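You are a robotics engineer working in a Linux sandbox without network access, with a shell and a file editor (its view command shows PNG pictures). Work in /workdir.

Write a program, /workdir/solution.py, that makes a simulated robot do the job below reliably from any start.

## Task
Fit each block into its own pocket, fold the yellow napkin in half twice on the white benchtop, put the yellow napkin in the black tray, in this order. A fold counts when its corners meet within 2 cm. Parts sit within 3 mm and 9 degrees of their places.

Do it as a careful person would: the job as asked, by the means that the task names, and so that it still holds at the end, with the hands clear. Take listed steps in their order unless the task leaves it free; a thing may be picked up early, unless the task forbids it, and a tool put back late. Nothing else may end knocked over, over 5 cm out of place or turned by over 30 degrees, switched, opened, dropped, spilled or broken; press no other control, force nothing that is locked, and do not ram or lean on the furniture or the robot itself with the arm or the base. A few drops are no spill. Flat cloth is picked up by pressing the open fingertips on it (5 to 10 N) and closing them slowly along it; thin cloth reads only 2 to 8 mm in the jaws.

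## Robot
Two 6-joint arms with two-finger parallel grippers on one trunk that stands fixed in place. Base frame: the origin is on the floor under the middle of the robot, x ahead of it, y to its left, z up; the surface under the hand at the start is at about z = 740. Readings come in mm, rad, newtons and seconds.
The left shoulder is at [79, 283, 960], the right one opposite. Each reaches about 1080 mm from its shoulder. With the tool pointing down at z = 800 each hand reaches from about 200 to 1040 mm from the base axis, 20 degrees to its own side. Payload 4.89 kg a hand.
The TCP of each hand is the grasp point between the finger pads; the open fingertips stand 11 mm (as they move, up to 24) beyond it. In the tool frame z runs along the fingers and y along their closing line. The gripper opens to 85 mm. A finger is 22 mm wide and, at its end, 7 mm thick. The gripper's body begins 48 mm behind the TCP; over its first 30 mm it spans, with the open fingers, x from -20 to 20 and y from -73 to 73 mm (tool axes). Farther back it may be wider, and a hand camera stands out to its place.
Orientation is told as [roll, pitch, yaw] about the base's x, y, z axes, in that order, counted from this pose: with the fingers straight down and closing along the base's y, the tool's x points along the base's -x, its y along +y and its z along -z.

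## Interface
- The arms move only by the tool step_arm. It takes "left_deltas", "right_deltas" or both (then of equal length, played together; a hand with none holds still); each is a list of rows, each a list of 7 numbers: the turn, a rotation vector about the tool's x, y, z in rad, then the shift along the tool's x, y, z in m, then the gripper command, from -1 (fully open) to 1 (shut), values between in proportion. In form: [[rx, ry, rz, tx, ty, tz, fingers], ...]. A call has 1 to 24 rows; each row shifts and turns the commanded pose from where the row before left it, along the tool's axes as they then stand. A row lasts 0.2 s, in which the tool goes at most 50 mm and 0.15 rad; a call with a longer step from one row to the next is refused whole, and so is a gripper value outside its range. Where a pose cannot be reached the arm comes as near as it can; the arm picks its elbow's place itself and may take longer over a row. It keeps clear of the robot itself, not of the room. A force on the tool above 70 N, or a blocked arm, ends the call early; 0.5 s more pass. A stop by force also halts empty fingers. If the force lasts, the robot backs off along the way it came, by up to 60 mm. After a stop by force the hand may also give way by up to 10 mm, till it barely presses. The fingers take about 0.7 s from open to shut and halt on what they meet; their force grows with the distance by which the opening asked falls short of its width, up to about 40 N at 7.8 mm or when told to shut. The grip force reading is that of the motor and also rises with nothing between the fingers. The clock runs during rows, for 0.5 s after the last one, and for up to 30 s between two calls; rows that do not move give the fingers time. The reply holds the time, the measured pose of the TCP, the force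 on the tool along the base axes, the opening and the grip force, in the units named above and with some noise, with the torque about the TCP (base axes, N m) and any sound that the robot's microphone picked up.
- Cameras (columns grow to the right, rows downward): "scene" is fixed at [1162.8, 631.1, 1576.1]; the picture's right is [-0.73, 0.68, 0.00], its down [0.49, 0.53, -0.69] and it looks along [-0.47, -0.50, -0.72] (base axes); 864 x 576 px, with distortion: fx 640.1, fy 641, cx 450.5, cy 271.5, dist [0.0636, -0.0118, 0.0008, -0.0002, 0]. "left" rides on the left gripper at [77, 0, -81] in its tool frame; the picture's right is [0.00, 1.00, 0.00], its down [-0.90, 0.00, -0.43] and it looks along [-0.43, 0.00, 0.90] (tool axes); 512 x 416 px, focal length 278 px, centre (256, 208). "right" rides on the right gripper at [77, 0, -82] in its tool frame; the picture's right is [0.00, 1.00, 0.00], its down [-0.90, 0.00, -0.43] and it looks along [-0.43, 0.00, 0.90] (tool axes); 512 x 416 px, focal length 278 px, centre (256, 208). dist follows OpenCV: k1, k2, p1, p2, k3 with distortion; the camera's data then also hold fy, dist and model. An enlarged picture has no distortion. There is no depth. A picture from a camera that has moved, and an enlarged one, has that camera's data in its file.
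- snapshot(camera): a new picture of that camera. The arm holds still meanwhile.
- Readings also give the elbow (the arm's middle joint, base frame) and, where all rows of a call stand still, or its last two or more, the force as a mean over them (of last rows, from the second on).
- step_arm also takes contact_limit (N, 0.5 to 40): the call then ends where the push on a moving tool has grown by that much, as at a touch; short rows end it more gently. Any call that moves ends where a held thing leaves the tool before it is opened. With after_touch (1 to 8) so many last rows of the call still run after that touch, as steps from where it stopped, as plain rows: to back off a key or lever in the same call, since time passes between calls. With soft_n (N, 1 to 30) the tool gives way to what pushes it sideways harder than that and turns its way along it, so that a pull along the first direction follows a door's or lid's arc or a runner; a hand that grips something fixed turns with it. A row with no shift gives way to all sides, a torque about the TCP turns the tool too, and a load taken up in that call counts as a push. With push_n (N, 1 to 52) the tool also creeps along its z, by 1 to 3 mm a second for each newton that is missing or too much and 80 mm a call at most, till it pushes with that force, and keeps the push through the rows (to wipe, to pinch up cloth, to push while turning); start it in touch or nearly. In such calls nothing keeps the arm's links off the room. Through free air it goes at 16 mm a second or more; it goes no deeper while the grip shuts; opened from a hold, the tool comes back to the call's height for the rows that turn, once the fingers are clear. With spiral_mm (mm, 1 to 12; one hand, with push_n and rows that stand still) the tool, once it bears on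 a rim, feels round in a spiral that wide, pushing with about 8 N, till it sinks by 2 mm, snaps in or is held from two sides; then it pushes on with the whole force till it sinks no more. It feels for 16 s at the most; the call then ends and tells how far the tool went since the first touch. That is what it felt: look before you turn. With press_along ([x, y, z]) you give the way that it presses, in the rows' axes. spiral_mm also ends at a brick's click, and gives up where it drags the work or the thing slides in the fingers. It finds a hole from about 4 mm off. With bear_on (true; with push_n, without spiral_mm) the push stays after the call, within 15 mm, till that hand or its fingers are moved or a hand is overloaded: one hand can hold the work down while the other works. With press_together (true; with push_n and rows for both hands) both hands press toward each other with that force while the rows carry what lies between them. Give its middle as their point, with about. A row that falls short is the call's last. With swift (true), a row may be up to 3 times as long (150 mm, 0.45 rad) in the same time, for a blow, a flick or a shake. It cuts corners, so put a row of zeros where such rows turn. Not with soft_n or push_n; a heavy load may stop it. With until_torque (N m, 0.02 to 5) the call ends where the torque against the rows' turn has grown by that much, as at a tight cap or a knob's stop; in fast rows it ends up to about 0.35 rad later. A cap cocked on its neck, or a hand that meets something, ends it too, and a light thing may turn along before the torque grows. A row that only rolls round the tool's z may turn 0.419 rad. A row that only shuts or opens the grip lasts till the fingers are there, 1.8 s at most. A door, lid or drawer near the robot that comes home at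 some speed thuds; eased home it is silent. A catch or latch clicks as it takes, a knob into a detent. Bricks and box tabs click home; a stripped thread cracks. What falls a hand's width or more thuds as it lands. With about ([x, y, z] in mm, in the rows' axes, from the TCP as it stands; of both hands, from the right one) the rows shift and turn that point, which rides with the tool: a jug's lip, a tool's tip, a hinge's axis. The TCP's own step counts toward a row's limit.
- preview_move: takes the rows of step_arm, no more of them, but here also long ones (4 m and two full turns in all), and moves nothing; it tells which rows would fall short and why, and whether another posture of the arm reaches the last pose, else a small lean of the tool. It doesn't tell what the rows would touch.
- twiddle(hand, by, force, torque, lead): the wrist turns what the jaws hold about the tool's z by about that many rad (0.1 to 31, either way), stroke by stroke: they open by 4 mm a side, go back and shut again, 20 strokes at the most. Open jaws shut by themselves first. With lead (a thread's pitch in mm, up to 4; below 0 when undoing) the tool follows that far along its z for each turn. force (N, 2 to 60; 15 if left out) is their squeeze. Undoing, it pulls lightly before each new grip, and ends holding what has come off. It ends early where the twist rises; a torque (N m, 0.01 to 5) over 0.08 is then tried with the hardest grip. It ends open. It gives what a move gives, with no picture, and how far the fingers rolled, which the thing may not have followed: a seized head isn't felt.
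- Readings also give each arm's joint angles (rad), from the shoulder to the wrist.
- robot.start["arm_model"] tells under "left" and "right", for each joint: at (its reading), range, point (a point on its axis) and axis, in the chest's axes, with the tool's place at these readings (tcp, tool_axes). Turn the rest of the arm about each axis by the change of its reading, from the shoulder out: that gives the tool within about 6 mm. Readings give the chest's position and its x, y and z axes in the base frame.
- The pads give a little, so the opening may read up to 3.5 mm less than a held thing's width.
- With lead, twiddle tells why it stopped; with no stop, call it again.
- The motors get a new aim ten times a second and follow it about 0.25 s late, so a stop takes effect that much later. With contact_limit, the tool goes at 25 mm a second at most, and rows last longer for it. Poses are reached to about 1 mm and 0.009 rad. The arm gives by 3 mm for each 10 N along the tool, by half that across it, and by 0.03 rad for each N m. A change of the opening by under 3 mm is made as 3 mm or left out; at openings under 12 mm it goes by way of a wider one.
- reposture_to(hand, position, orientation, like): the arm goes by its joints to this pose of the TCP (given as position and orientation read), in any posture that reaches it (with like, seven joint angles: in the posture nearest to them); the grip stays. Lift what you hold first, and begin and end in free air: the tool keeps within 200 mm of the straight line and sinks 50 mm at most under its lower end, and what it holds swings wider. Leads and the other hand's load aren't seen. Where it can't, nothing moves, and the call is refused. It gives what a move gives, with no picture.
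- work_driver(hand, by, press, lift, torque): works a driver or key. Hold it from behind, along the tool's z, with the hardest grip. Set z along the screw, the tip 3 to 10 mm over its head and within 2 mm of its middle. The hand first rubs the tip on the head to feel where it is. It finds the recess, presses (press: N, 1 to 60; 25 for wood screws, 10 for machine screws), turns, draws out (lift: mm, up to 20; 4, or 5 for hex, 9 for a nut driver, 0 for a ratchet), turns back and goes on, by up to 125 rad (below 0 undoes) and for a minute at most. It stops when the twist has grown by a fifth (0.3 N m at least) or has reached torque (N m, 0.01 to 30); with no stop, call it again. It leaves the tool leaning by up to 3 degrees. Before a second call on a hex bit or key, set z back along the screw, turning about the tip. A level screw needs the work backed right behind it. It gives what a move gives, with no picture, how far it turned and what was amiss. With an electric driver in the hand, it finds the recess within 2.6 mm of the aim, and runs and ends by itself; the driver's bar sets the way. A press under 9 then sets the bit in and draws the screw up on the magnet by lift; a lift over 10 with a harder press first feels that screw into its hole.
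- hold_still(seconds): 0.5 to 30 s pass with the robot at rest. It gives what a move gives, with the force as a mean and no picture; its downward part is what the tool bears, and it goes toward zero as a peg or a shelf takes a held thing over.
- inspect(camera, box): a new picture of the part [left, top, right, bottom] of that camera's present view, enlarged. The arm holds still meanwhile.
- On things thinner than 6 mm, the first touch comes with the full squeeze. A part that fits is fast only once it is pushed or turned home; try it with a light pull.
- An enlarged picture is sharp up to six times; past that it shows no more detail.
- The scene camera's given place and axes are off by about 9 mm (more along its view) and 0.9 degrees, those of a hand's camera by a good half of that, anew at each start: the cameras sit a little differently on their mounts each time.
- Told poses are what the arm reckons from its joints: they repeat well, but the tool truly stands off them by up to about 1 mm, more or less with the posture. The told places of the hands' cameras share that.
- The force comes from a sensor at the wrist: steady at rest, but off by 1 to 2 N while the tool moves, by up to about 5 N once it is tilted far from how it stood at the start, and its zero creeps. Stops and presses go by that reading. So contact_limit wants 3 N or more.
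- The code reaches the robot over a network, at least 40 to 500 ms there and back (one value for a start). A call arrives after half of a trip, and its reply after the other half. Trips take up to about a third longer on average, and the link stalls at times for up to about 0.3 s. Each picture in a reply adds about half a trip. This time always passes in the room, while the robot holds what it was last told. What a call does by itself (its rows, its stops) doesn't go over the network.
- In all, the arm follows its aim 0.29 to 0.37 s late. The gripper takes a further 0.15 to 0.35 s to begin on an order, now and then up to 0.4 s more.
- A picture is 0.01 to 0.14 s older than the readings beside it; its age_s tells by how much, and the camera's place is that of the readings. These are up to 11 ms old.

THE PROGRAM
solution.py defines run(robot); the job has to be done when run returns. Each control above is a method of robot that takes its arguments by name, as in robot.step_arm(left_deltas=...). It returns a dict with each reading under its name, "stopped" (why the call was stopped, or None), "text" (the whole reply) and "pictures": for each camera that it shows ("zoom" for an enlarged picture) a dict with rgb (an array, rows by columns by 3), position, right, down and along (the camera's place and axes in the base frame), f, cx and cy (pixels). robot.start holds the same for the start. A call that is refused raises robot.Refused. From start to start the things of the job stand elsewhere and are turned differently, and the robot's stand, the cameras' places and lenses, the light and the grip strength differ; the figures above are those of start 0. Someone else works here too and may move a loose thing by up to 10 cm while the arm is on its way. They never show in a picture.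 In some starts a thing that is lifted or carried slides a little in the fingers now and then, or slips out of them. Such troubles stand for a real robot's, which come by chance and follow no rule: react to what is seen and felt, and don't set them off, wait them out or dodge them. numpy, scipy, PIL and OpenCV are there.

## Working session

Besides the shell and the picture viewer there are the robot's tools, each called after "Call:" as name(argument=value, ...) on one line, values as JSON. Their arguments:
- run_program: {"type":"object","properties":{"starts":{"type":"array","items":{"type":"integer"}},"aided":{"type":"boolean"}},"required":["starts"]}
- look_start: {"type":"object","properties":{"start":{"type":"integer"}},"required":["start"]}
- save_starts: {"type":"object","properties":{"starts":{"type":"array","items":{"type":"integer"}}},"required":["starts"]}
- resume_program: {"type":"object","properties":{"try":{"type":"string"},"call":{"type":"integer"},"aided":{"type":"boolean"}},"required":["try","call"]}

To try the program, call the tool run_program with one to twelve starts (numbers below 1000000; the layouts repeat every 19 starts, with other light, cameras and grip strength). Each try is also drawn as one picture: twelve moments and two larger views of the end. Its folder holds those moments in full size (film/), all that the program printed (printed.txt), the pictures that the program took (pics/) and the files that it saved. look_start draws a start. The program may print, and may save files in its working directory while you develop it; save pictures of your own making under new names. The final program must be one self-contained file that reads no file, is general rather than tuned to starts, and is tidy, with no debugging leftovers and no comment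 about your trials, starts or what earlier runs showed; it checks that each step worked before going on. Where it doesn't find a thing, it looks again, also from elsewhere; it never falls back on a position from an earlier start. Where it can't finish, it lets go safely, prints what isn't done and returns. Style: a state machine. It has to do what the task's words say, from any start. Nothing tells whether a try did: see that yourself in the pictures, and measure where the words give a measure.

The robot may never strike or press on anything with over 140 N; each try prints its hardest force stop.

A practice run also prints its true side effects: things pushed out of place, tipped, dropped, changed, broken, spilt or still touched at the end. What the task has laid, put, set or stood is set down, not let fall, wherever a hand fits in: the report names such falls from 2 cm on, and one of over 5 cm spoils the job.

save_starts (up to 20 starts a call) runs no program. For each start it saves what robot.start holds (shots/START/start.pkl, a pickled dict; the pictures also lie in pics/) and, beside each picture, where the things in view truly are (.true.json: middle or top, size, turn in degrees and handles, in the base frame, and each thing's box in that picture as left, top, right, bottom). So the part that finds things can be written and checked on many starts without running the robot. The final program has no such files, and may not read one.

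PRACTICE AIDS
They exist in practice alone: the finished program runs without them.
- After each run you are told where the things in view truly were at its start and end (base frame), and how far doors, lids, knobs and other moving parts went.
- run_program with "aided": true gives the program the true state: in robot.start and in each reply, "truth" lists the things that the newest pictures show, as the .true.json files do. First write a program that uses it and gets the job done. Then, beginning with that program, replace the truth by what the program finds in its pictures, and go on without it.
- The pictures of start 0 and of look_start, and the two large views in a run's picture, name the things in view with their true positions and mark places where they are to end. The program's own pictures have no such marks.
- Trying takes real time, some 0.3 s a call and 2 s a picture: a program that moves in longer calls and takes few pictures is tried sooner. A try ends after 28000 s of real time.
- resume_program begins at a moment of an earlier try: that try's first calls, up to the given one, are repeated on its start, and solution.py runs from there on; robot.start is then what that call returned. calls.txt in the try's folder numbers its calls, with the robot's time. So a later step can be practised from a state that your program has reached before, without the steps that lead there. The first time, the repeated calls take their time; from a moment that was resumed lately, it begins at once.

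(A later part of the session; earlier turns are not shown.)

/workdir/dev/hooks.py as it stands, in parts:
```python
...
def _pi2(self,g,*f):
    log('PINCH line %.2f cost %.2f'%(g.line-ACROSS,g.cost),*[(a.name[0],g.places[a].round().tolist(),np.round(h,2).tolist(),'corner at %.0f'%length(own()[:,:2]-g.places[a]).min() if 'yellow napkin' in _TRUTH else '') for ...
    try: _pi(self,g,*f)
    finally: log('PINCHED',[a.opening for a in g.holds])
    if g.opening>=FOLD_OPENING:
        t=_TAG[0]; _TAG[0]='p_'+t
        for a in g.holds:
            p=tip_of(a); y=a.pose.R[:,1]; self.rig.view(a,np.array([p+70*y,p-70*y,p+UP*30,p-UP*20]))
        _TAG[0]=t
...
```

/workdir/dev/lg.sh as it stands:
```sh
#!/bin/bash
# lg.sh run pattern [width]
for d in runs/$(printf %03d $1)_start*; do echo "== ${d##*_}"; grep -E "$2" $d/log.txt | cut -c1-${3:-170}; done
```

Call:
run_program(starts=[0,1,2,3,4,5,6,7,8,9,10,11], aided=true)

```text
start 0: the program ran to its end; ended at 1235 s after 580 calls; force stops 0; side effects: none; picture: runs/037_start0/film.png
truly, at the start (base frame, mm): block board middle [870.0, 206.0, 750.0], turned -166.0 degrees; square block middle [629.0, 130.0, 761.0], turned -89.0 degrees; round block middle [719.0, 278.0, 761.0], turned -158.0 degrees; hexagonal block middle [887.0, 413.0, 761.0], turned 33.0 degrees; triangular block middle [674.0, 456.0, 761.0], turned -155.0 degrees; oblong block middle [701.0, 374.0, 761.0], turned 34.0 degrees; half-round block middle [745.0, 428.0, 761.0], turned -150.0 degrees; pentagonal block middle [680.0, 546.0, 761.0], turned 10.0 degrees; oval block middle [622.0, 239.0, 761.0], turned -18.0 degrees; trapezoid block middle [799.0, 361.0, 761.0], turned -156.0 degrees; yellow napkin middle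 [798.0, -49.0, 760.0], its own corners [[791.0, 41.0, 741.0], [737.0, -65.0, 741.0], [842.0, -188.0, 741.0], [879.0, 5.0, 741.0]], 28% lying open; white benchtop top [925.0, 0.0, 740.0], turned -90.0 degrees; kit tray top [770.0, -335.0, 744.0], turned -90.0 degrees
truly, at the end (base frame, mm): block board middle [871.0, 207.0, 750.0], turned -166.0 degrees; square block middle [939.0, 167.0, 768.0], turned -76.0 degrees; round block middle [884.0, 152.0, 768.0], turned -157.0 degrees; hexagonal block middle [829.0, 139.0, 768.0], turned 14.0 degrees; triangular block middle [926.0, 214.0, 768.0], turned -167.0 degrees; oblong block middle [870.0, 207.0, 768.0], turned 14.0 degrees; half-round block middle [817.0, 192.0, 768.0], turned -165.0 degrees; pentagonal block middle [912.0, 276.0, 768.0], turned -22.0 degrees; oval block middle [856.0, 261.0, 768.0], turned 14.0 degrees; trapezoid block middle [803.0, 247.0, 768.0], turned -166.0 degrees; yellow napkin middle [673.0, -58.0, 747.0], its own corners [[679.0, 152.0, 762.0], [782.0, -1.0, 751.0], [644.0, -274.0, 743.0], [796.0, -132.0, 743.0]], 42% lying open; white benchtop top [925.0, 0.0, 740.0], turned -90.0 degrees; kit tray top [773.0, -377.0, 744.0], turned -91.0 degrees

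start 1: the program ran to its end; ended at 1010 s after 489 calls; force stops 0; side effects: none; picture: runs/037_start1/film.png
truly, at the start (base frame, mm): block board middle [864.0, 245.0, 750.0], turned 150.0 degrees; square block middle [513.0, 512.0, 761.0], turned -123.0 degrees; round block middle [768.0, 477.0, 761.0], turned 74.0 degrees; hexagonal block middle [724.0, 398.0, 761.0], turned -35.0 degrees; triangular block middle [542.0, 155.0, 761.0], turned -19.0 degrees; oblong block middle [615.0, 276.0, 761.0], turned -135.0 degrees; half-round block middle [545.0, 348.0, 761.0], turned 119.0 degrees; pentagonal block middle [482.0, -8.0, 761.0], turned 23.0 degrees; oval block middle [661.0, 328.0, 761.0], turned -12.0 degrees; trapezoid block middle [610.0, 212.0, 761.0], turned 25.0 degrees; yellow napkin middle [746.0, -53.0, 762.0], its own corners [[690.0, 20.0, 741.0], [682.0, -73.0, 741.0], [812.0, -150.0, 744.0], [762.0, 49.0, 743.0]], 26% lying open; kit tray top [620.0, -385.0, 744.0], turned -90.0 degrees; black tray middle [620.0, -385.0, 755.0], turned -90.0 degrees
truly, at the end (base frame, mm): block board middle [865.0, 246.0, 750.0], turned 151.0 degrees; square block middle [887.0, 170.0, 768.0], turned -119.0 degrees; round block middle [838.0, 198.0, 768.0], turned 70.0 degrees; hexagonal block middle [788.0, 225.0, 768.0], turned -29.0 degrees; triangular block middle [911.0, 223.0, 768.0], turned 31.0 degrees; oblong block middle [865.0, 247.0, 768.0], turned 151.0 degrees; half-round block middle [815.0, 272.0, 768.0], turned 151.0 degrees; pentagonal block middle [941.0, 269.0, 768.0], turned 7.0 degrees; oval block middle [892.0, 295.0, 768.0], turned -29.0 degrees; trapezoid block middle [843.0, 322.0, 768.0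], turned 151.0 degrees; yellow napkin middle [684.0, -19.0, 746.0], its own corners [[610.0, -189.0, 741.0], [616.0, -179.0, 741.0], [639.0, 156.0, 741.0], [612.0, 142.0, 741.0]], 42% lying open; white benchtop top [775.0, -50.0, 740.0], turned -90.0 degrees; kit tray top [620.0, -385.0, 744.0], turned -90.0 degrees; black tray middle [620.0, -385.0, 755.0], turned -90.0 degrees

start 2: the program ran to its end; ended at 1028 s after 462 calls; force stops 0; side effects: none; picture: runs/037_start2/film.png
truly, at the start (base frame, mm): block board middle [846.0, 208.0, 750.0], turned -165.0 degrees; square block middle [832.0, 399.0, 761.0], turned -2.0 degrees; round block middle [560.0, 447.0, 761.0], turned -152.0 degrees; hexagonal block middle [549.0, 139.0, 761.0], turned 85.0 degrees; triangular block middle [677.0, 345.0, 761.0], turned 4.0 degrees; oblong block middle [626.0, 516.0, 761.0], turned -125.0 degrees; half-round block middle [588.0, 379.0, 761.0], turned -125.0 degrees; pentagonal block middle [608.0, 211.0, 761.0], turned 103.0 degrees; oval block middle [513.0, 362.0, 761.0], turned 78.0 degrees; trapezoid block middle [698.0, 189.0, 761.0], turned -170.0 degrees; yellow napkin middle [688.0, -66.0, 768.0], its own corners [[660.0, 22.0, 741.0], [641.0, -83.0, 741.0], [758.0, -187.0, 741.0], [752.0, 15.0, 741.0]], 28% lying open; white benchtop top [825.0, 0.0, 740.0], turned -90.0 degrees; kit tray top [670.0, -335.0, 744.0], turned -90.0 degrees; black tray middle [670.0, -335.0, 755.0], turned -90.0 degrees
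truly, at the end (base frame, mm): block board middle [847.0, 209.0, 750.0], turned -165.0 degrees; square block middle [916.0, 169.0, 768.0], turned 16.0 degrees; round block middle [862.0, 155.0, 768.0], turned -143.0 degrees; hexagonal block middle [807.0, 140.0, 768.0], turned 75.0 degrees; triangular block middle [905.0, 228.0, 768.0], turned -44.0 degrees; oblong block middle [847.0, 209.0, 768.0], turned -164.0 degrees; half-round block middle [792.0, 193.0, 768.0], turned -165.0 degrees; pentagonal block middle [885.0, 276.0, 768.0], turned 123.0 degrees; oval block middle [831.0, 263.0, 768.0], turned -165.0 degrees; trapezoid block middle [778.0, 248.0, 768.0], turned -164.0 degrees; yellow napkin middle [678.0, -111.0, 754.0], its own corners [[680.0, -106.0, 741.0], [541.0, 36.0, 741.0], [693.0, -123.0, 751.0], [809.0, -243.0, 741.0]], 53% lying open; white benchtop top [825.0, 0.0, 740.0], turned -90.0 degrees; kit tray top [671.0, -375.0, 744.0], turned -90.0 degrees

start 3: the program ran to its end; ended at 1104 s after 528 calls; force stops 0; side effects: none; picture: runs/037_start3/film.png
truly, at the start (base frame, mm): block board middle [728.0, 160.0, 750.0], turned 175.0 degrees; square block middle [740.0, 415.0, 761.0], turned 175.0 degrees; round block middle [557.0, 255.0, 761.0], turned 80.0 degrees; hexagonal block middle [770.0, -46.0, 761.0], turned -119.0 degrees; triangular block middle [692.0, 20.0, 761.0], turned 94.0 degrees; oblong block middle [703.0, 314.0, 761.0], turned 21.0 degrees; half-round block middle [518.0, 179.0, 761.0], turned 49.0 degrees; pentagonal block middle [827.0, 317.0, 761.0], turned -179.0 degrees; oval block middle [568.0, -62.0, 761.0], turned 104.0 degrees; trapezoid block middle [765.0, 296.0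, 761.0], turned 71.0 degrees; yellow napkin middle [768.0, -153.0, 761.0], its own corners [[741.0, -73.0, 741.0], [708.0, -156.0, 741.0], [823.0, -318.0, 741.0], [816.0, -55.0, 741.0]], 32% lying open; white benchtop top [825.0, -150.0, 740.0], turned -90.0 degrees; kit tray top [670.0, -485.0, 744.0], turned -90.0 degrees; black tray middle [670.0, -485.0, 755.0], turned -90.0 degrees
truly, at the end (base frame, mm): block board middle [728.0, 161.0, 750.0], turned 175.0 degrees; square block middle [779.0, 100.0, 768.0], turned 175.0 degrees; round block middle [723.0, 105.0, 768.0], turned 69.0 degrees; hexagonal block middle [667.0, 110.0, 768.0], turned -125.0 degrees; triangular block middle [779.0, 158.0, 768.0], turned 55.0 degrees; oblong block middle [727.0, 160.0, 768.0], turned -5.0 degrees; half-round block middle [671.0, 164.0, 768.0], turned 176.0 degrees; pentagonal block middle [788.0, 210.0, 768.0], turned 174.0 degrees; oval block middle [732.0, 216.0, 768.0], turned 174.0 degrees; trapezoid block middle [677.0, 221.0, 768.0], turned 175.0 degrees; yellow napkin middle [641.0, -128.0, 744.0], its own corners [[802.0, 27.0, 754.0], [765.0, -306.0, 741.0], [529.0, -287.0, 741.0], [513.0, 9.0, 756.0]], 76% lying open; white benchtop top [825.0, -150.0, 740.0], turned -90.0 degrees; kit tray top [670.0, -485.0, 744.0], turned -90.0 degrees; black tray middle [670.0, -485.0, 755.0], turned -90.0 degrees

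start 4: the program ran to its end; ended at 786 s after 366 calls; force stops 0; side effects: none; picture: runs/037_start4/film.png
truly, at the start (base frame, mm): block board middle [885.0, 152.0, 750.0], turned -3.0 degrees; square block middle [447.0, 497.0, 761.0], turned -104.0 degrees; round block middle [523.0, 419.0, 761.0], turned 0.0 degrees; hexagonal block middle [591.0, 267.0, 761.0], turned -29.0 degrees; triangular block middle [584.0, 531.0, 761.0], turned -5.0 degrees; oblong block middle [477.0, 290.0, 761.0], turned 12.0 degrees; half-round block middle [711.0, 532.0, 761.0], turned 24.0 degrees; pentagonal block middle [600.0, 349.0, 761.0], turned 58.0 degrees; oval block middle [708.0, 187.0, 761.0], turned 150.0 degrees; trapezoid block middle [558.0, 119.0, 761.0], turned 28.0 degrees; yellow napkin middle [646.0, -67.0, 763.0], its own corners [[631.0, 17.0, 741.0], [584.0, -82.0, 741.0], [711.0, -192.0, 741.0], [712.0, -4.0, 741.0]], 30% lying open; white benchtop top [775.0, 0.0, 740.0], turned -90.0 degrees; kit tray top [620.0, -335.0, 744.0], turned -90.0 degrees; black tray middle [620.0, -335.0, 755.0], turned -90.0 degrees
truly, at the end (base frame, mm): block board middle [885.0, 152.0, 750.0], turned -3.0 degrees; square block middle [831.0, 211.0, 768.0], turned -93.0 degrees; round block middle [887.0, 208.0, 768.0], turned -3.0 degrees; hexagonal block middle [943.0, 206.0, 768.0], turned -3.0 degrees; triangular block middle [829.0, 160.0, 768.0], turned -3.0 degrees; oblong block middle [885.0, 152.0, 768.0], turned -3.0 degrees; half-round block middle [941.0, 150.0, 768.0], turned -3.0 degrees; pentagonal block middle [825.0, 100.0, 768.0], turned 69.0 degrees; oval block middle [882.0, 96.0, 768.0], turned 178.0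 degrees; trapezoid block middle [938.0, 93.0, 768.0], turned -3.0 degrees; yellow napkin middle [628.0, -325.0, 748.0], its own corners [[591.0, -219.0, 757.0], [557.0, -273.0, 758.0], [521.0, -272.0, 745.0], [570.0, -222.0, 745.0]], 30% lying open; white benchtop top [775.0, 0.0, 740.0], turned -90.0 degrees; kit tray top [620.0, -335.0, 744.0], turned -90.0 degrees; black tray middle [620.0, -335.0, 755.0], turned -90.0 degrees

start 5: the program ran to its end; ended at 232 s after 121 calls; force stops 0; side effects: none; picture: runs/037_start5/film.png
truly, at the start (base frame, mm): block board middle [712.0, 170.0, 750.0], turned 179.0 degrees; square block middle [273.0, 109.0, 761.0], turned 13.0 degrees; round block middle [459.0, 83.0, 761.0], turned 120.0 degrees; hexagonal block middle [398.0, 334.0, 761.0], turned 124.0 degrees; triangular block middle [338.0, 54.0, 761.0], turned -58.0 degrees; oblong block middle [328.0, -7.0, 761.0], turned -22.0 degrees; half-round block middle [262.0, 196.0, 761.0], turned 167.0 degrees; pentagonal block middle [383.0, 488.0, 761.0], turned -90.0 degrees; oval block middle [334.0, 259.0, 761.0], turned 21.0 degrees; trapezoid block middle [329.0, 120.0, 761.0], turned 78.0 degrees; yellow napkin middle [517.0, -167.0, 762.0], its own corners [[509.0, -72.0, 741.0], [464.0, -155.0, 741.0], [586.0, -299.0, 741.0], [590.0, -95.0, 742.0]], 28% lying open; white benchtop top [575.0, -100.0, 740.0], turned -90.0 degrees; kit tray top [420.0, -435.0, 744.0], turned -90.0 degrees
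truly, at the end (base frame, mm): block board middle [712.0, 170.0, 750.0], turned 179.0 degrees; square block middle [273.0, 109.0, 761.0], turned 13.0 degrees; round block middle [459.0, 83.0, 761.0], turned 120.0 degrees; hexagonal block middle [398.0, 334.0, 761.0], turned 124.0 degrees; triangular block middle [338.0, 54.0, 761.0], turned -58.0 degrees; oblong block middle [328.0, -7.0, 761.0], turned -22.0 degrees; half-round block middle [262.0, 196.0, 761.0], turned 167.0 degrees; pentagonal block middle [383.0, 488.0, 761.0], turned -90.0 degrees; oval block middle [334.0, 259.0, 761.0], turned 21.0 degrees; trapezoid block middle [329.0, 120.0, 761.0], turned 78.0 degrees; yellow napkin middle [517.0, -167.0, 762.0], its own corners [[509.0, -72.0, 741.0], [464.0, -155.0, 741.0], [586.0, -299.0, 741.0], [590.0, -95.0, 742.0]], 28% lying open; white benchtop top [575.0, -100.0, 740.0], turned -90.0 degrees; kit tray top [420.0, -435.0, 744.0], turned -90.0 degrees; black tray middle [420.0, -435.0, 755.0], turned -90.0 degrees

start 6: the program ran to its end; ended at 879 s after 407 calls; force stops 0; side effects: none; picture: runs/037_start6/film.png
truly, at the start (base frame, mm): block board middle [874.0, 238.0, 750.0], turned 153.0 degrees; square block middle [681.0, 95.0, 761.0], turned 101.0 degrees; round block middle [576.0, 314.0, 761.0], turned 54.0 degrees; hexagonal block middle [744.0, 427.0, 761.0], turned -94.0 degrees; triangular block middle [811.0, 394.0, 761.0], turned -6.0 degrees; oblong block middle [616.0, 377.0, 761.0], turned 123.0 degrees; half-round block middle [722.0, 285.0, 761.0], turned -67.0 degrees; pentagonal block middle [639.0, 222.0, 761.0], turned -4.0 degrees; oval block middle [712.0, 522.0, 761.0],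 turned 63.0 degrees; trapezoid block middle [808.0, 469.0, 761.0], turned 45.0 degrees; yellow napkin middle [824.0, -35.0, 763.0], its own corners [[783.0, 43.0, 741.0], [757.0, -54.0, 740.0], [914.0, -124.0, 741.0], [880.0, 50.0, 741.0]], 25% lying open; white benchtop top [875.0, 0.0, 740.0], turned -90.0 degrees; kit tray top [720.0, -335.0, 744.0], turned -90.0 degrees; black tray middle [720.0, -335.0, 755.0], turned -90.0 degrees
truly, at the end (base frame, mm): block board middle [874.0, 238.0, 750.0], turned 153.0 degrees; square block middle [899.0, 163.0, 768.0], turned 63.0 degrees; round block middle [848.0, 188.0, 768.0], turned 55.0 degrees; hexagonal block middle [799.0, 213.0, 768.0], turned -87.0 degrees; triangular block middle [922.0, 217.0, 768.0], turned 33.0 degrees; oblong block middle [874.0, 238.0, 768.0], turned 154.0 degrees; half-round block middle [823.0, 262.0, 768.0], turned 153.0 degrees; pentagonal block middle [949.0, 265.0, 768.0], turned 9.0 degrees; oval block middle [899.0, 288.0, 768.0], turned -26.0 degrees; trapezoid block middle [849.0, 313.0, 768.0], turned 153.0 degrees; yellow napkin middle [748.0, -19.0, 753.0], its own corners [[773.0, -107.0, 741.0], [850.0, -113.0, 741.0], [769.0, -65.0, 741.0], [713.0, 14.0, 787.0]], 33% lying open; white benchtop top [875.0, 0.0, 740.0], turned -90.0 degrees; kit tray top [720.0, -357.0, 744.0], turned -90.0 degrees

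start 7: the program ran to its end; ended at 950 s after 482 calls; force stops 0; side effects: none; picture: runs/037_start7/film.png
truly, at the start (base frame, mm): block board middle [807.0, 142.0, 750.0], turned 11.0 degrees; square block middle [705.0, 505.0, 761.0], turned -92.0 degrees; round block middle [740.0, 284.0, 761.0], turned -125.0 degrees; hexagonal block middle [590.0, 395.0, 761.0], turned -86.0 degrees; triangular block middle [658.0, 424.0, 761.0], turned -137.0 degrees; oblong block middle [661.0, 339.0, 761.0], turned 58.0 degrees; half-round block middle [672.0, 145.0, 761.0], turned -122.0 degrees; pentagonal block middle [579.0, 226.0, 761.0], turned 58.0 degrees; oval block middle [641.0, 510.0, 761.0], turned -21.0 degrees; trapezoid block middle [862.0, 371.0, 761.0], turned 106.0 degrees; yellow napkin middle [761.0, -118.0, 763.0], its own corners [[722.0, -28.0, 741.0], [724.0, -135.0, 740.0], [879.0, -197.0, 741.0], [762.0, -29.0, 741.0]], 27% lying open; white benchtop top [825.0, -50.0, 740.0], turned -90.0 degrees; kit tray top [670.0, -385.0, 744.0], turned -90.0 degrees; black tray middle [670.0, -385.0, 755.0], turned -90.0 degrees
truly, at the end (base frame, mm): block board middle [807.0, 142.0, 750.0], turned 11.0 degrees; square block middle [741.0, 186.0, 768.0], turned -79.0 degrees; round block middle [796.0, 197.0, 768.0], turned -134.0 degrees; hexagonal block middle [851.0, 209.0, 768.0], turned -109.0 degrees; triangular block middle [757.0, 130.0, 768.0], turned -109.0 degrees; oblong block middle [807.0, 143.0, 768.0], turned 11.0 degrees; half-round block middle [862.0, 154.0, 768.0], turned 12.0 degrees; pentagonal block middle [761.0, 78.0, 768.0], turned 83.0 degrees; oval block middle [818.0, 88.0, 768.0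], turned 11.0 degrees; trapezoid block middle [872.0, 98.0, 768.0], turned 11.0 degrees; yellow napkin middle [686.0, -365.0, 748.0], its own corners [[614.0, -274.0, 746.0], [603.0, -289.0, 745.0], [610.0, -289.0, 748.0], [637.0, -270.0, 751.0]], 27% lying open; white benchtop top [825.0, -50.0, 740.0], turned -90.0 degrees; kit tray top [674.0, -379.0, 744.0], turned -90.0 degrees

start 8: the program ran to its end; ended at 1457 s after 762 calls; force stops 0; side effects: kit oval is still touched; picture: runs/037_start8/film.png
truly, at the start (base frame, mm): block board middle [607.0, 133.0, 750.0], turned -93.0 degrees; square block middle [393.0, 206.0, 761.0], turned -105.0 degrees; round block middle [374.0, 33.0, 761.0], turned 29.0 degrees; hexagonal block middle [463.0, 261.0, 761.0], turned 90.0 degrees; triangular block middle [399.0, 97.0, 761.0], turned -51.0 degrees; oblong block middle [467.0, 102.0, 761.0], turned 22.0 degrees; half-round block middle [504.0, -14.0, 761.0], turned -50.0 degrees; pentagonal block middle [306.0, 191.0, 761.0], turned -150.0 degrees; oval block middle [499.0, 345.0, 761.0], turned 52.0 degrees; trapezoid block middle [554.0, 402.0, 761.0], turned 91.0 degrees; yellow napkin middle [544.0, -230.0, 761.0], its own corners [[520.0, -143.0, 740.0], [470.0, -244.0, 741.0], [606.0, -360.0, 741.0], [575.0, -145.0, 741.0]], 28% lying open; white benchtop top [625.0, -150.0, 740.0], turned -90.0 degrees; kit tray top [470.0, -485.0, 744.0], turned -90.0 degrees; black tray middle [470.0, -485.0, 755.0], turned -90.0 degrees
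truly, at the end (base frame, mm): block board middle [607.0, 165.0, 750.0], turned -98.0 degrees; square block middle [671.0, 212.0, 768.0], turned -98.0 degrees; round block middle [663.0, 156.0, 768.0], turned 16.0 degrees; triangular block middle [621.0, 219.0, 768.0], turned -98.0 degrees; oblong block middle [608.0, 164.0, 768.0], turned 82.0 degrees; half-round block middle [601.0, 108.0, 768.0], turned -98.0 degrees; pentagonal block middle [561.0, 226.0, 768.0], turned -170.0 degrees; oval block middle [553.0, 172.0, 810.0], turned 80.0 degrees; trapezoid block middle [545.0, 117.0, 768.0], turned -97.0 degrees; yellow napkin middle [544.0, -230.0, 761.0], its own corners [[520.0, -143.0, 740.0], [470.0, -244.0, 741.0], [606.0, -360.0, 741.0], [575.0, -145.0, 741.0]], 28% lying open; white benchtop top [625.0, -150.0, 740.0], turned -90.0 degrees; kit tray top [470.0, -485.0, 744.0], turned -90.0 degrees; black tray middle [470.0, -485.0, 755.0], turned -90.0 degrees

start 9: the program ran to its end; ended at 908 s after 449 calls; force stops 0; side effects: none; picture: runs/037_start9/film.png
truly, at the start (base frame, mm): block board middle [846.0, 225.0, 750.0], turned -21.0 degrees; square block middle [539.0, 433.0, 761.0], turned -114.0 degrees; round block middle [610.0, 184.0, 761.0], turned 160.0 degrees; hexagonal block middle [622.0, 402.0, 761.0], turned -14.0 degrees; triangular block middle [693.0, 355.0, 761.0], turned 116.0 degrees; oblong block middle [694.0, 273.0, 761.0], turned -49.0 degrees; half-round block middle [514.0, 122.0, 761.0], turned 32.0 degrees; pentagonal block middle [682.0, 520.0, 761.0], turned 101.0 degrees; oval block middle [550.0, 299.0, 761.0], turned 32.0 degrees; trapezoid block middle [519.0, 526.0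, 761.0], turned 99.0 degrees; yellow napkin middle [705.0, -23.0, 762.0], its own corners [[711.0, 70.0, 741.0], [635.0, -2.0, 741.0], [736.0, -167.0, 741.0], [796.0, 21.0, 741.0]], 34% lying open; white benchtop top [775.0, 0.0, 740.0], turned -90.0 degrees; kit tray top [620.0, -335.0, 744.0], turned -90.0 degrees; black tray middle [620.0, -335.0, 755.0], turned -90.0 degrees
truly, at the end (base frame, mm): block board middle [846.0, 225.0, 750.0], turned -21.0 degrees; square block middle [814.0, 298.0, 768.0], turned -111.0 degrees; round block middle [866.0, 278.0, 768.0], turned 157.0 degrees; hexagonal block middle [919.0, 258.0, 768.0], turned -21.0 degrees; triangular block middle [789.0, 245.0, 768.0], turned 99.0 degrees; oblong block middle [846.0, 226.0, 768.0], turned -21.0 degrees; half-round block middle [899.0, 206.0, 768.0], turned -21.0 degrees; pentagonal block middle [773.0, 192.0, 768.0], turned 124.0 degrees; oval block middle [826.0, 173.0, 768.0], turned -21.0 degrees; trapezoid block middle [879.0, 154.0, 768.0], turned -21.0 degrees; yellow napkin middle [645.0, -319.0, 751.0], its own corners [[600.0, -219.0, 760.0], [581.0, -243.0, 751.0], [574.0, -246.0, 757.0], [585.0, -223.0, 745.0]], 26% lying open; white benchtop top [775.0, 0.0, 740.0], turned -90.0 degrees; kit tray top [620.0, -335.0, 744.0], turned -90.0 degrees; black tray middle [620.0, -335.0, 755.0], turned -90.0 degrees

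start 10: the program ran to its end; ended at 817 s after 484 calls; force stops 0; side effects: none; picture: runs/037_start10/film.png
truly, at the start (base frame, mm): block board middle [824.0, 242.0, 750.0], turned -87.0 degrees; square block middle [664.0, 375.0, 761.0], turned 156.0 degrees; round block middle [492.0, 573.0, 761.0], turned 29.0 degrees; hexagonal block middle [487.0, 333.0, 761.0], turned -152.0 degrees; triangular block middle [780.0, 567.0, 761.0], turned 123.0 degrees; oblong block middle [718.0, 408.0, 761.0], turned 75.0 degrees; half-round block middle [718.0, 486.0, 761.0], turned 162.0 degrees; pentagonal block middle [532.0, 443.0, 761.0], turned -132.0 degrees; oval block middle [697.0, 247.0, 761.0], turned -2.0 degrees; trapezoid block middle [593.0, 290.0, 761.0], turned -54.0 degrees; yellow napkin middle [607.0, 38.0, 762.0], its own corners [[601.0, 125.0, 741.0], [536.0, 51.0, 741.0], [648.0, -113.0, 741.0], [683.0, 112.0, 741.0]], 29% lying open; white benchtop top [775.0, 50.0, 740.0], turned -90.0 degrees; kit tray top [620.0, -285.0, 744.0], turned -90.0 degrees; black tray middle [620.0, -285.0, 755.0], turned -90.0 degrees
truly, at the end (base frame, mm): block board middle [824.0, 242.0, 750.0], turned -89.0 degrees; square block middle [879.0, 299.0, 768.0], turned -179.0 degrees; round block middle [880.0, 244.0, 768.0], turned 27.0 degrees; hexagonal block middle [881.0, 187.0, 768.0], turned -148.0 degrees; triangular block middle [820.0, 293.0, 768.0], turned 152.0 degrees; oblong block middle [823.0, 242.0, 768.0], turned 91.0 degrees; half-round block middle [826.0, 187.0, 768.0], turned -89.0 degrees; pentagonal block middle [767.0, 295.0, 768.0], turned -161.0 degrees; oval block middle [768.0, 241.0, 768.0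], turned -89.0 degrees; trapezoid block middle [769.0, 185.0, 768.0], turned -89.0 degrees; yellow napkin middle [607.0, 38.0, 762.0], its own corners [[601.0, 125.0, 741.0], [536.0, 51.0, 741.0], [648.0, -113.0, 741.0], [683.0, 112.0, 741.0]], 29% lying open; white benchtop top [775.0, 50.0, 740.0], turned -90.0 degrees; kit tray top [620.0, -285.0, 744.0], turned -90.0 degrees

start 11: the program ran to its end; ended at 708 s after 329 calls; force stops 0; side effects: none; picture: runs/037_start11/film.png
truly, at the start (base frame, mm): block board middle [1011.0, 255.0, 750.0], turned -12.0 degrees; square block middle [775.0, 447.0, 761.0], turned -3.0 degrees; round block middle [647.0, 406.0, 761.0], turned 53.0 degrees; hexagonal block middle [851.0, 119.0, 761.0], turned 133.0 degrees; triangular block middle [704.0, 307.0, 761.0], turned 25.0 degrees; oblong block middle [728.0, 103.0, 761.0], turned 106.0 degrees; half-round block middle [887.0, 493.0, 761.0], turned -172.0 degrees; pentagonal block middle [953.0, 530.0, 761.0], turned 119.0 degrees; oval block middle [736.0, 213.0, 761.0], turned -4.0 degrees; trapezoid block middle [720.0, 558.0, 761.0], turned 100.0 degrees; yellow napkin middle [821.0, -66.0, 760.0], its own corners [[768.0, 3.0, 741.0], [772.0, -103.0, 741.0], [882.0, -180.0, 741.0], [850.0, 36.0, 741.0]], 26% lying open; white benchtop top [925.0, 0.0, 740.0], turned -90.0 degrees; kit tray top [770.0, -335.0, 744.0], turned -90.0 degrees; black tray middle [770.0, -335.0, 755.0], turned -90.0 degrees
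truly, at the end (base frame, mm): block board middle [1012.0, 255.0, 750.0], turned -12.0 degrees; square block middle [968.0, 321.0, 768.0], turned -12.0 degrees; round block middle [1024.0, 309.0, 768.0], turned 52.0 degrees; hexagonal block middle [1079.0, 298.0, 768.0], turned 48.0 degrees; triangular block middle [958.0, 271.0, 768.0], turned -12.0 degrees; oblong block middle [1013.0, 255.0, 768.0], turned 168.0 degrees; half-round block middle [1067.0, 245.0, 768.0], turned -12.0 degrees; pentagonal block middle [944.0, 210.0, 768.0], turned 132.0 degrees; oval block middle [1000.0, 200.0, 768.0], turned -12.0 degrees; trapezoid block middle [1056.0, 188.0, 768.0], turned -12.0 degrees; yellow napkin middle [790.0, -335.0, 750.0], its own corners [[705.0, -278.0, 745.0], [703.0, -279.0, 746.0], [748.0, -219.0, 758.0], [736.0, -238.0, 748.0]], 29% lying open; white benchtop top [925.0, 0.0, 740.0], turned -90.0 degrees; kit tray top [770.0, -335.0, 744.0], turned -90.0 degrees
```

```bash
cd /workdir; dev/lg.sh 37 'PRINT|CRASH' 150 | sed -E 's/^\[([0-9]+) [^]]*\]/\1/; s/PRINT //' | awk '{k=$0; sub(/^[0-9]+ /,"",k); if(k==p){n++} else {if(n)print "   x" n+1; n=0; print}; p=k}'
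```

```text
== start0
580 Gave up at SPREAD: the napkin is not in the tray, folded twice.
== start1
461 FOLD_TWICE: the left jaws read 33.3 mm, which is not a good pinch of cloth
489 Gave up at SPREAD: the napkin is not in the tray, folded twice.
== start10
92 FIT_BLOCK: the half-round block will not go into its pocket
484 Gave up at FIND_BLOCKS: the oval block is not in its pocket; the trapezoid block is not in its pocket; the napkin is not in the t
== start11
329 Done.
== start2
245 SPREAD: the left jaws read 0.0 mm, which is not a good pinch of cloth
462 Gave up at SPREAD: the napkin is not in the tray, folded twice.
== start3
204 SPREAD: the left hand ended 1 mm short (stopped in row 6 (left hand): the held thing left the tool; the commanded pose is now the
528 Gave up at SPREAD: the napkin is not in the tray, folded twice.
== start4
366 Done.
== start5
41 SURVEY: the bench's front edge is nowhere to be seen
   x3
121 Gave up at SURVEY: the oblong block is not in its pocket; the round block is not in its pocket; the oval block is not in its pock
== start6
245 SPREAD: the left jaws read 0.0 mm, which is not a good pinch of cloth
   x2
401 SPREAD: the left hand ended 179 mm short (stopped in row 4 (right hand): the held thing left the tool; the commanded pose is now
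407 Gave up at SPREAD: the napkin is not in the tray, folded twice.
== start7
290 STOW: the right jaws read 1.9 mm, which is not a good pinch of cloth
357 SPREAD: the right jaws read 0.0 mm, which is not a good pinch of cloth
482 Done.
== start8
450 FIT_BLOCK: the oval block will not go into its pocket
647 FIT_BLOCK: the trapezoid block will not go into its pocket
762 Gave up at FIT_BLOCK: the oval block is not in its pocket; the napkin is not in the tray, folded twice.
== start9
301 STOW: the right jaws read 2.3 mm, which is not a good pinch of cloth
449 Done.
```

```bash
cd /workdir; dev/lg.sh 37 'STATE (sp|sh|fo|sto)|GAPS|CLOTH' 100 | sed -E 's/^\[([0-9]+) [^]]*\]/\1/' | awk '/==/{print ""; printf "%s: ",$2} /CLOTH/{printf " %s",$4} /STATE/{s=$3; sub(/spread/,"sp",s); sub(/fold_once/,"F1",s); sub(/fold_twice/,"F2",s); printf " %s",s} /GAPS check_half/{printf " [%s %s]",$4,$9} /GAPS check_(q|t)/{printf " G=%s",$NF}'; python3 dev/pv.py 8 230 37_0,37_1,37_2,37_3
```

```text
start0:  0.26 0.26 sp 0.8 sp 0.79 F1 0.48 [[332, 337]] F2 0.29 G=111 shake_out 0.35 sp 0.45 sp 0.57 sp 0.88 F1 0.48 [[7, 7]] F2 0.28 G=87 shake_out 0.32 sp 0.31 sp 0.6 sp 0.79 F1 0.48 [[11, 1]] F2 0.26 G=40 shake_out 0.27 sp 0.39
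start1:  0.25 sp 0.5 sp 0.65 sp 0.82 F1 0.48 [[20, 34]] sp 0.4 sp 0.61 sp 0.78 F1 0.6 [[132, 76]] sp 0.54 sp 0.8 F1 0.48 [[6, 9]] F2 0.43 [[6, 8]] sp 0.39
start10: 
start11:  0.25 sp 0.39 sp 0.66 sp 0.82 F1 0.46 [[2, 17]] F2 0.23 G=13 stow 0.29 G=76
start2:  0.27 0.27 sp 0.68 sp 0.71 sp 0.24 sp 0.34 sp 0.57 sp 0.67 sp 0.73 sp 0.65 sp 0.75 F1 0.48 [[28, 34]] F2 0.24 G=48 shake_out 0.53
start3:  0.3 sp 0.87 sp 0.76 F1 0.59 [[331, 332]] sp 0.54 sp 0.78 F1 0.48 [[326, 335]] F2 0.27 G=57 shake_out 0.26 sp 0.26 sp 0.7 sp 0.74 F1 0.48 [[334, 337]] F2 0.24 G=29 shake_out 0.36 sp 0.45 sp 0.72
start4:  0.28 sp 0.77 sp 0.75 F1 0.59 [[331, 334]] sp 0.54 sp 0.75 F1 0.48 [[324, 334]] F2 0.25 G=30 stow 0.3 G=89
start5: 
start6:  0.24 0.24 sp 0.66 sp 0.79 F1 sp 0.43 sp 0.51 sp 0.91 sp 0.75 F1 0.58 [[128, 122]] sp 0.27 sp 0.32 sp 0.3
start7:  0.26 0.26 sp 0.78 sp 0.77 F1 0.48 [[331, 326]] F2 0.25 G=26 stow 0.25 G=26 stow 0.25 G=26 shake_out 0.29 0.29 sp 0.31 sp 0.32 sp 0.34 sp 0.76 F1 0.48 [[335, 327]] F2 0.24 G=17 stow 0.24 G=17 stow 0.26 G=39
start8: 
start9:  0.32 sp 0.35 sp 0.64 sp 0.88 F1 0.48 [[327, 310]] F2 0.25 G=31 stow 0.25 G=30 shake_out 0.32 sp 0.43 sp 0.7 sp 0.75 F1 0.48 [[335, 316]] F2 0.24 G=28 stow 0.26 G=38
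```

View /workdir/v/a.png

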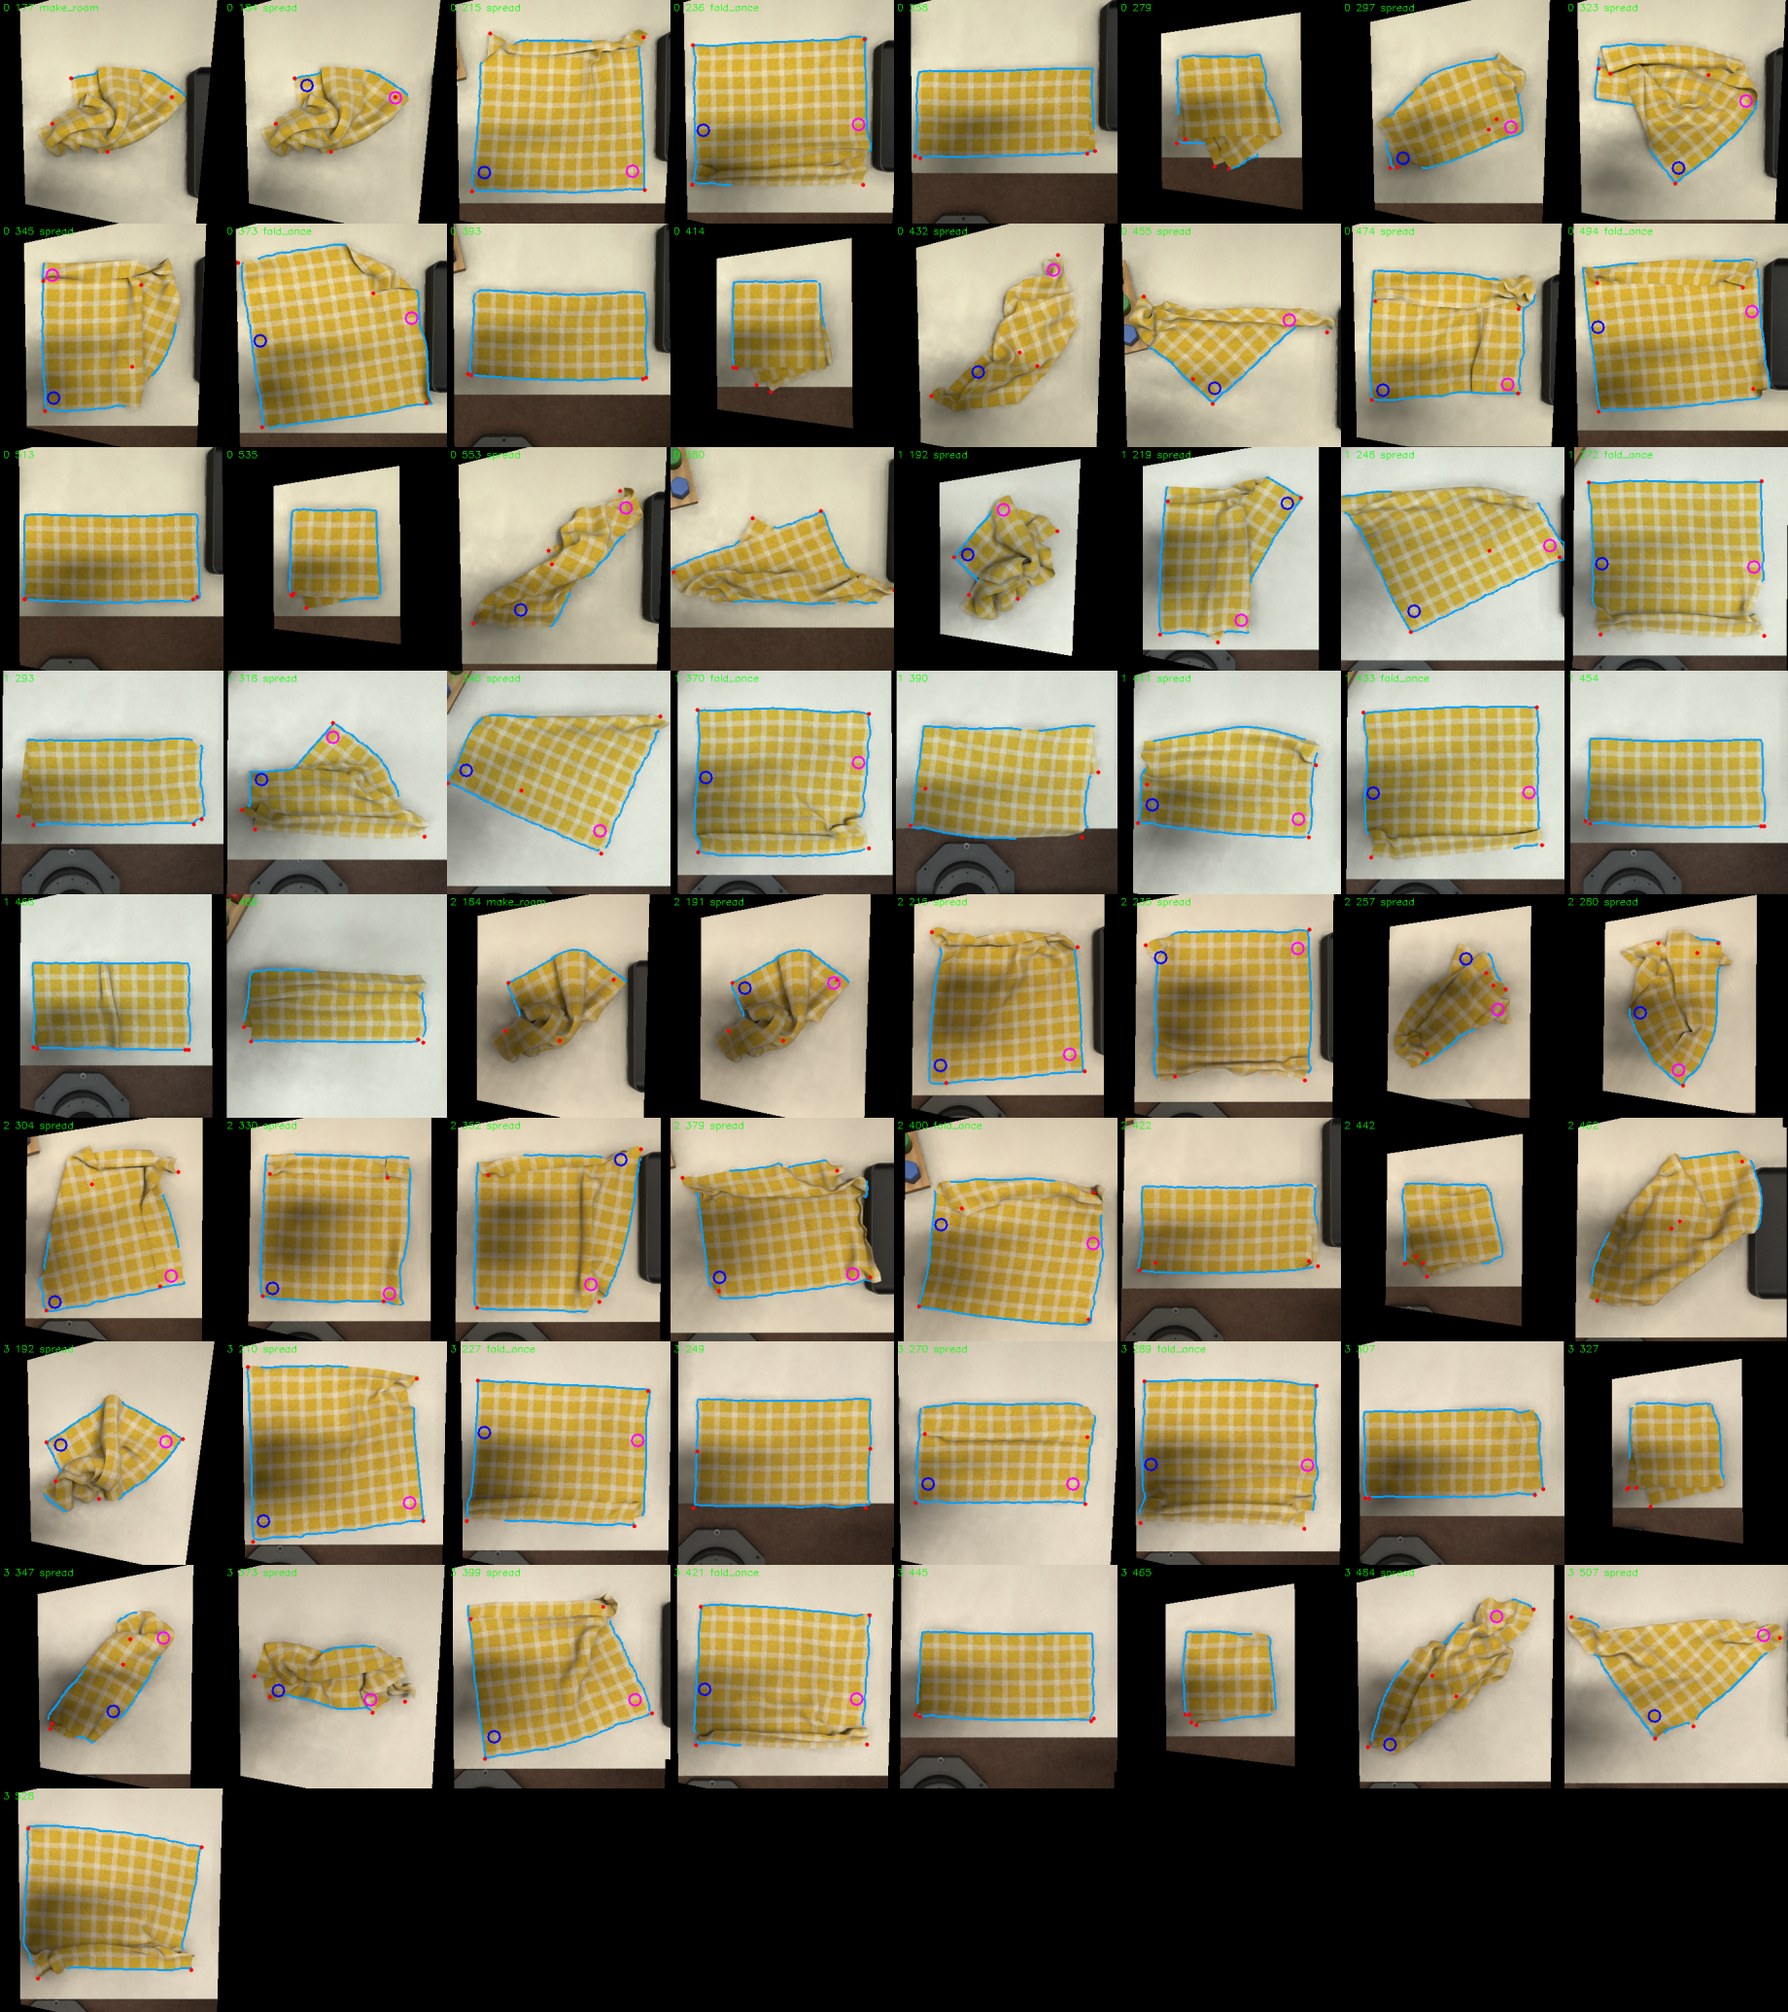

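```bash
cd /workdir; dev/lg.sh 37 'NAP (h_fold_twice|check_q|check_t)|PINCH line|PINCHED|GATH|STATE fold_tw' 220 | sed -E 's/^\[([0-9]+) [^]]*\]/\1/; s/, /,/g' | awk '/==/{print} /STATE fold_tw/{f=2;next} /PINCH/{if(f>0){print; f--}; next} /NAP|GATH/{print}' | sed -E "s/'corner at [0-9]+'//g; s/ open.*//; s/PINCH line//" | cut -c1-130; python3 dev/sh.py 6 300 37_0,37_3,37_4,37_7,37_9,37_11 h_fold_twice
```

```text
== start0
259  1.55 cost 0.60 ('l',[622.0,-79.0],[0.0,-0.3],) ('r',[754.0,-82.0],[3.14,-0.3],)
266 PINCHED [12.0,6.8]
271 NAP h_fold_twice [[519,-12,777],[508,-9,796],[535,-90,733],[559,-67,738]]
279 NAP check_quarter [[599,8,741],[607,-8,742],[551,-92,746],[554,-64,736]]
394  1.54 cost 0.60 ('l',[615.0,-73.0],[0.0,-0.3],) ('r',[750.0,-77.0],[3.14,-0.3],)
401 PINCHED [2.0,3.6]
406 NAP h_fold_twice [[533,-67,746],[522,-12,788],[528,-3,793],[517,-36,764]]
414 NAP check_quarter [[562,-66,747],[608,0,743],[609,7,742],[576,-38,741]]
514  1.58 cost 0.60 ('l',[615.0,-78.0],[0.0,-0.3],) ('r',[747.0,-76.0],[3.14,-0.3],)
522 PINCHED [3.2,2.4]
527 NAP h_fold_twice [[498,1,799],[518,-4,794],[536,-25,769],[536,-6,793]]
535 NAP check_quarter [[613,4,756],[611,3,746],[588,-24,741],[615,1,743]]
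== start1
455  1.59 cost 0.60 ('l',[468.0,-22.0],[0.0,-0.3],) ('r',[602.0,-20.0],[3.14,-0.3],)
461 PINCHED [33.3,43.3]
== start10
== start11
286  1.51 cost 0.60 ('l',[625.0,-14.0],[0.0,-0.3],) ('r',[748.0,-21.0],[3.14,-0.3],)
292 PINCHED [3.6,4.4]
297 NAP h_fold_twice [[536,49,787],[519,50,792],[535,60,788],[537,48,790]]
305 NAP check_quarter [[609,50,743],[611,49,746],[614,61,741],[612,48,742]]
310 GATHERED 4.8
322 NAP check_tray [[705,-278,745],[703,-279,746],[748,-219,758],[736,-238,748]]
== start2
423  1.52 cost 0.60 ('l',[515.0,-72.0],[0.0,-0.3],) ('r',[648.0,-79.0],[3.14,-0.3],)
429 PINCHED [2.9,3.8]
434 NAP h_fold_twice [[414,-30,773],[397,-22,800],[439,4,793],[433,-16,810]]
442 NAP check_quarter [[490,-34,741],[516,-27,762],[514,8,741],[528,-13,742]]
== start3
308  1.56 cost 0.60 ('l',[527.0,-138.0],[0.0,-0.3],) ('r',[660.0,-140.0],[3.14,-0.3],)
314 PINCHED [3.3,2.9]
319 NAP h_fold_twice [[433,-43,788],[416,-57,795],[422,-83,756],[424,-52,789]]
327 NAP check_quarter [[509,-42,741],[512,-60,744],[475,-88,741],[511,-45,742]]
446  1.57 cost 0.60 ('l',[524.0,-127.0],[0.0,-0.3],) ('r',[656.0,-127.0],[3.14,-0.3],)
452 PINCHED [3.5,5.5]
457 NAP h_fold_twice [[425,-52,791],[437,-62,789],[442,-70,772],[433,-63,778]]
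465 NAP check_quarter [[515,-50,741],[515,-57,741],[495,-71,741],[500,-61,741]]
== start4
321  1.53 cost 0.60 ('l',[464.0,4.0],[0.0,-0.3],) ('r',[598.0,-1.0],[3.14,-0.3],)
327 PINCHED [3.2,3.6]
332 NAP h_fold_twice [[386,76,791],[356,66,802],[367,67,771],[385,75,794]]
340 NAP check_quarter [[468,85,741],[469,65,755],[444,69,741],[470,84,742]]
345 GATHERED 4.8
357 NAP check_tray [[591,-219,757],[557,-273,758],[521,-272,745],[570,-222,745]]
== start5
== start6
== start7
256  1.54 cost 0.60 ('l',[518.0,-128.0],[0.0,-0.3],) ('r',[648.0,-132.0],[3.14,-0.3],)
262 PINCHED [4.3,3.2]
267 NAP h_fold_twice [[435,-46,791],[414,-55,797],[410,-66,780],[432,-48,792]]
275 NAP check_quarter [[515,-45,741],[515,-54,744],[500,-64,750],[516,-48,742]]
283 NAP check_quarter [[515,-45,741],[515,-54,744],[500,-64,750],[516,-48,742]]
288 GATHERED 1.9
294 NAP check_quarter [[508,-39,741],[510,-49,744],[494,-59,750],[509,-42,742]]
429  1.58 cost 0.60 ('l',[518.0,-127.0],[0.0,-0.3],) ('r',[653.0,-126.0],[3.14,-0.3],)
435 PINCHED [2.7,3.5]
440 NAP h_fold_twice [[429,-49,786],[428,-54,792],[406,-47,794],[437,-49,807]]
448 NAP check_quarter [[508,-44,741],[511,-42,741],[512,-41,744],[524,-38,743]]
456 NAP check_quarter [[508,-44,741],[511,-42,741],[512,-41,744],[524,-38,743]]
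461 GATHERED 4.9
473 NAP check_tray [[614,-274,746],[603,-289,745],[610,-289,748],[637,-270,751]]
== start8
== start9
275  1.53 cost 0.60 ('l',[474.0,-24.0],[0.0,-0.3],) ('r',[609.0,-29.0],[3.14,-0.3],)
281 PINCHED [5.9,2.3]
286 NAP h_fold_twice [[375,35,771],[392,39,791],[381,51,801],[373,37,801]]
294 NAP check_quarter [[443,36,743],[457,46,741],[470,51,745],[462,47,743]]
299 GATHERED 2.3
305 NAP check_quarter [[443,36,743],[457,46,741],[469,51,745],[462,47,743]]
404  1.55 cost 0.60 ('l',[468.0,-27.0],[0.0,-0.3],) ('r',[600.0,-30.0],[3.14,-0.3],)
410 PINCHED [3.1,3.9]
415 NAP h_fold_twice [[383,45,792],[370,47,802],[359,38,783],[390,31,802]]
423 NAP check_quarter [[467,52,741],[465,48,741],[451,37,753],[476,30,742]]
428 GATHERED 5.5
440 NAP check_tray [[600,-219,760],[581,-243,751],[574,-246,757],[585,-223,745]]
```

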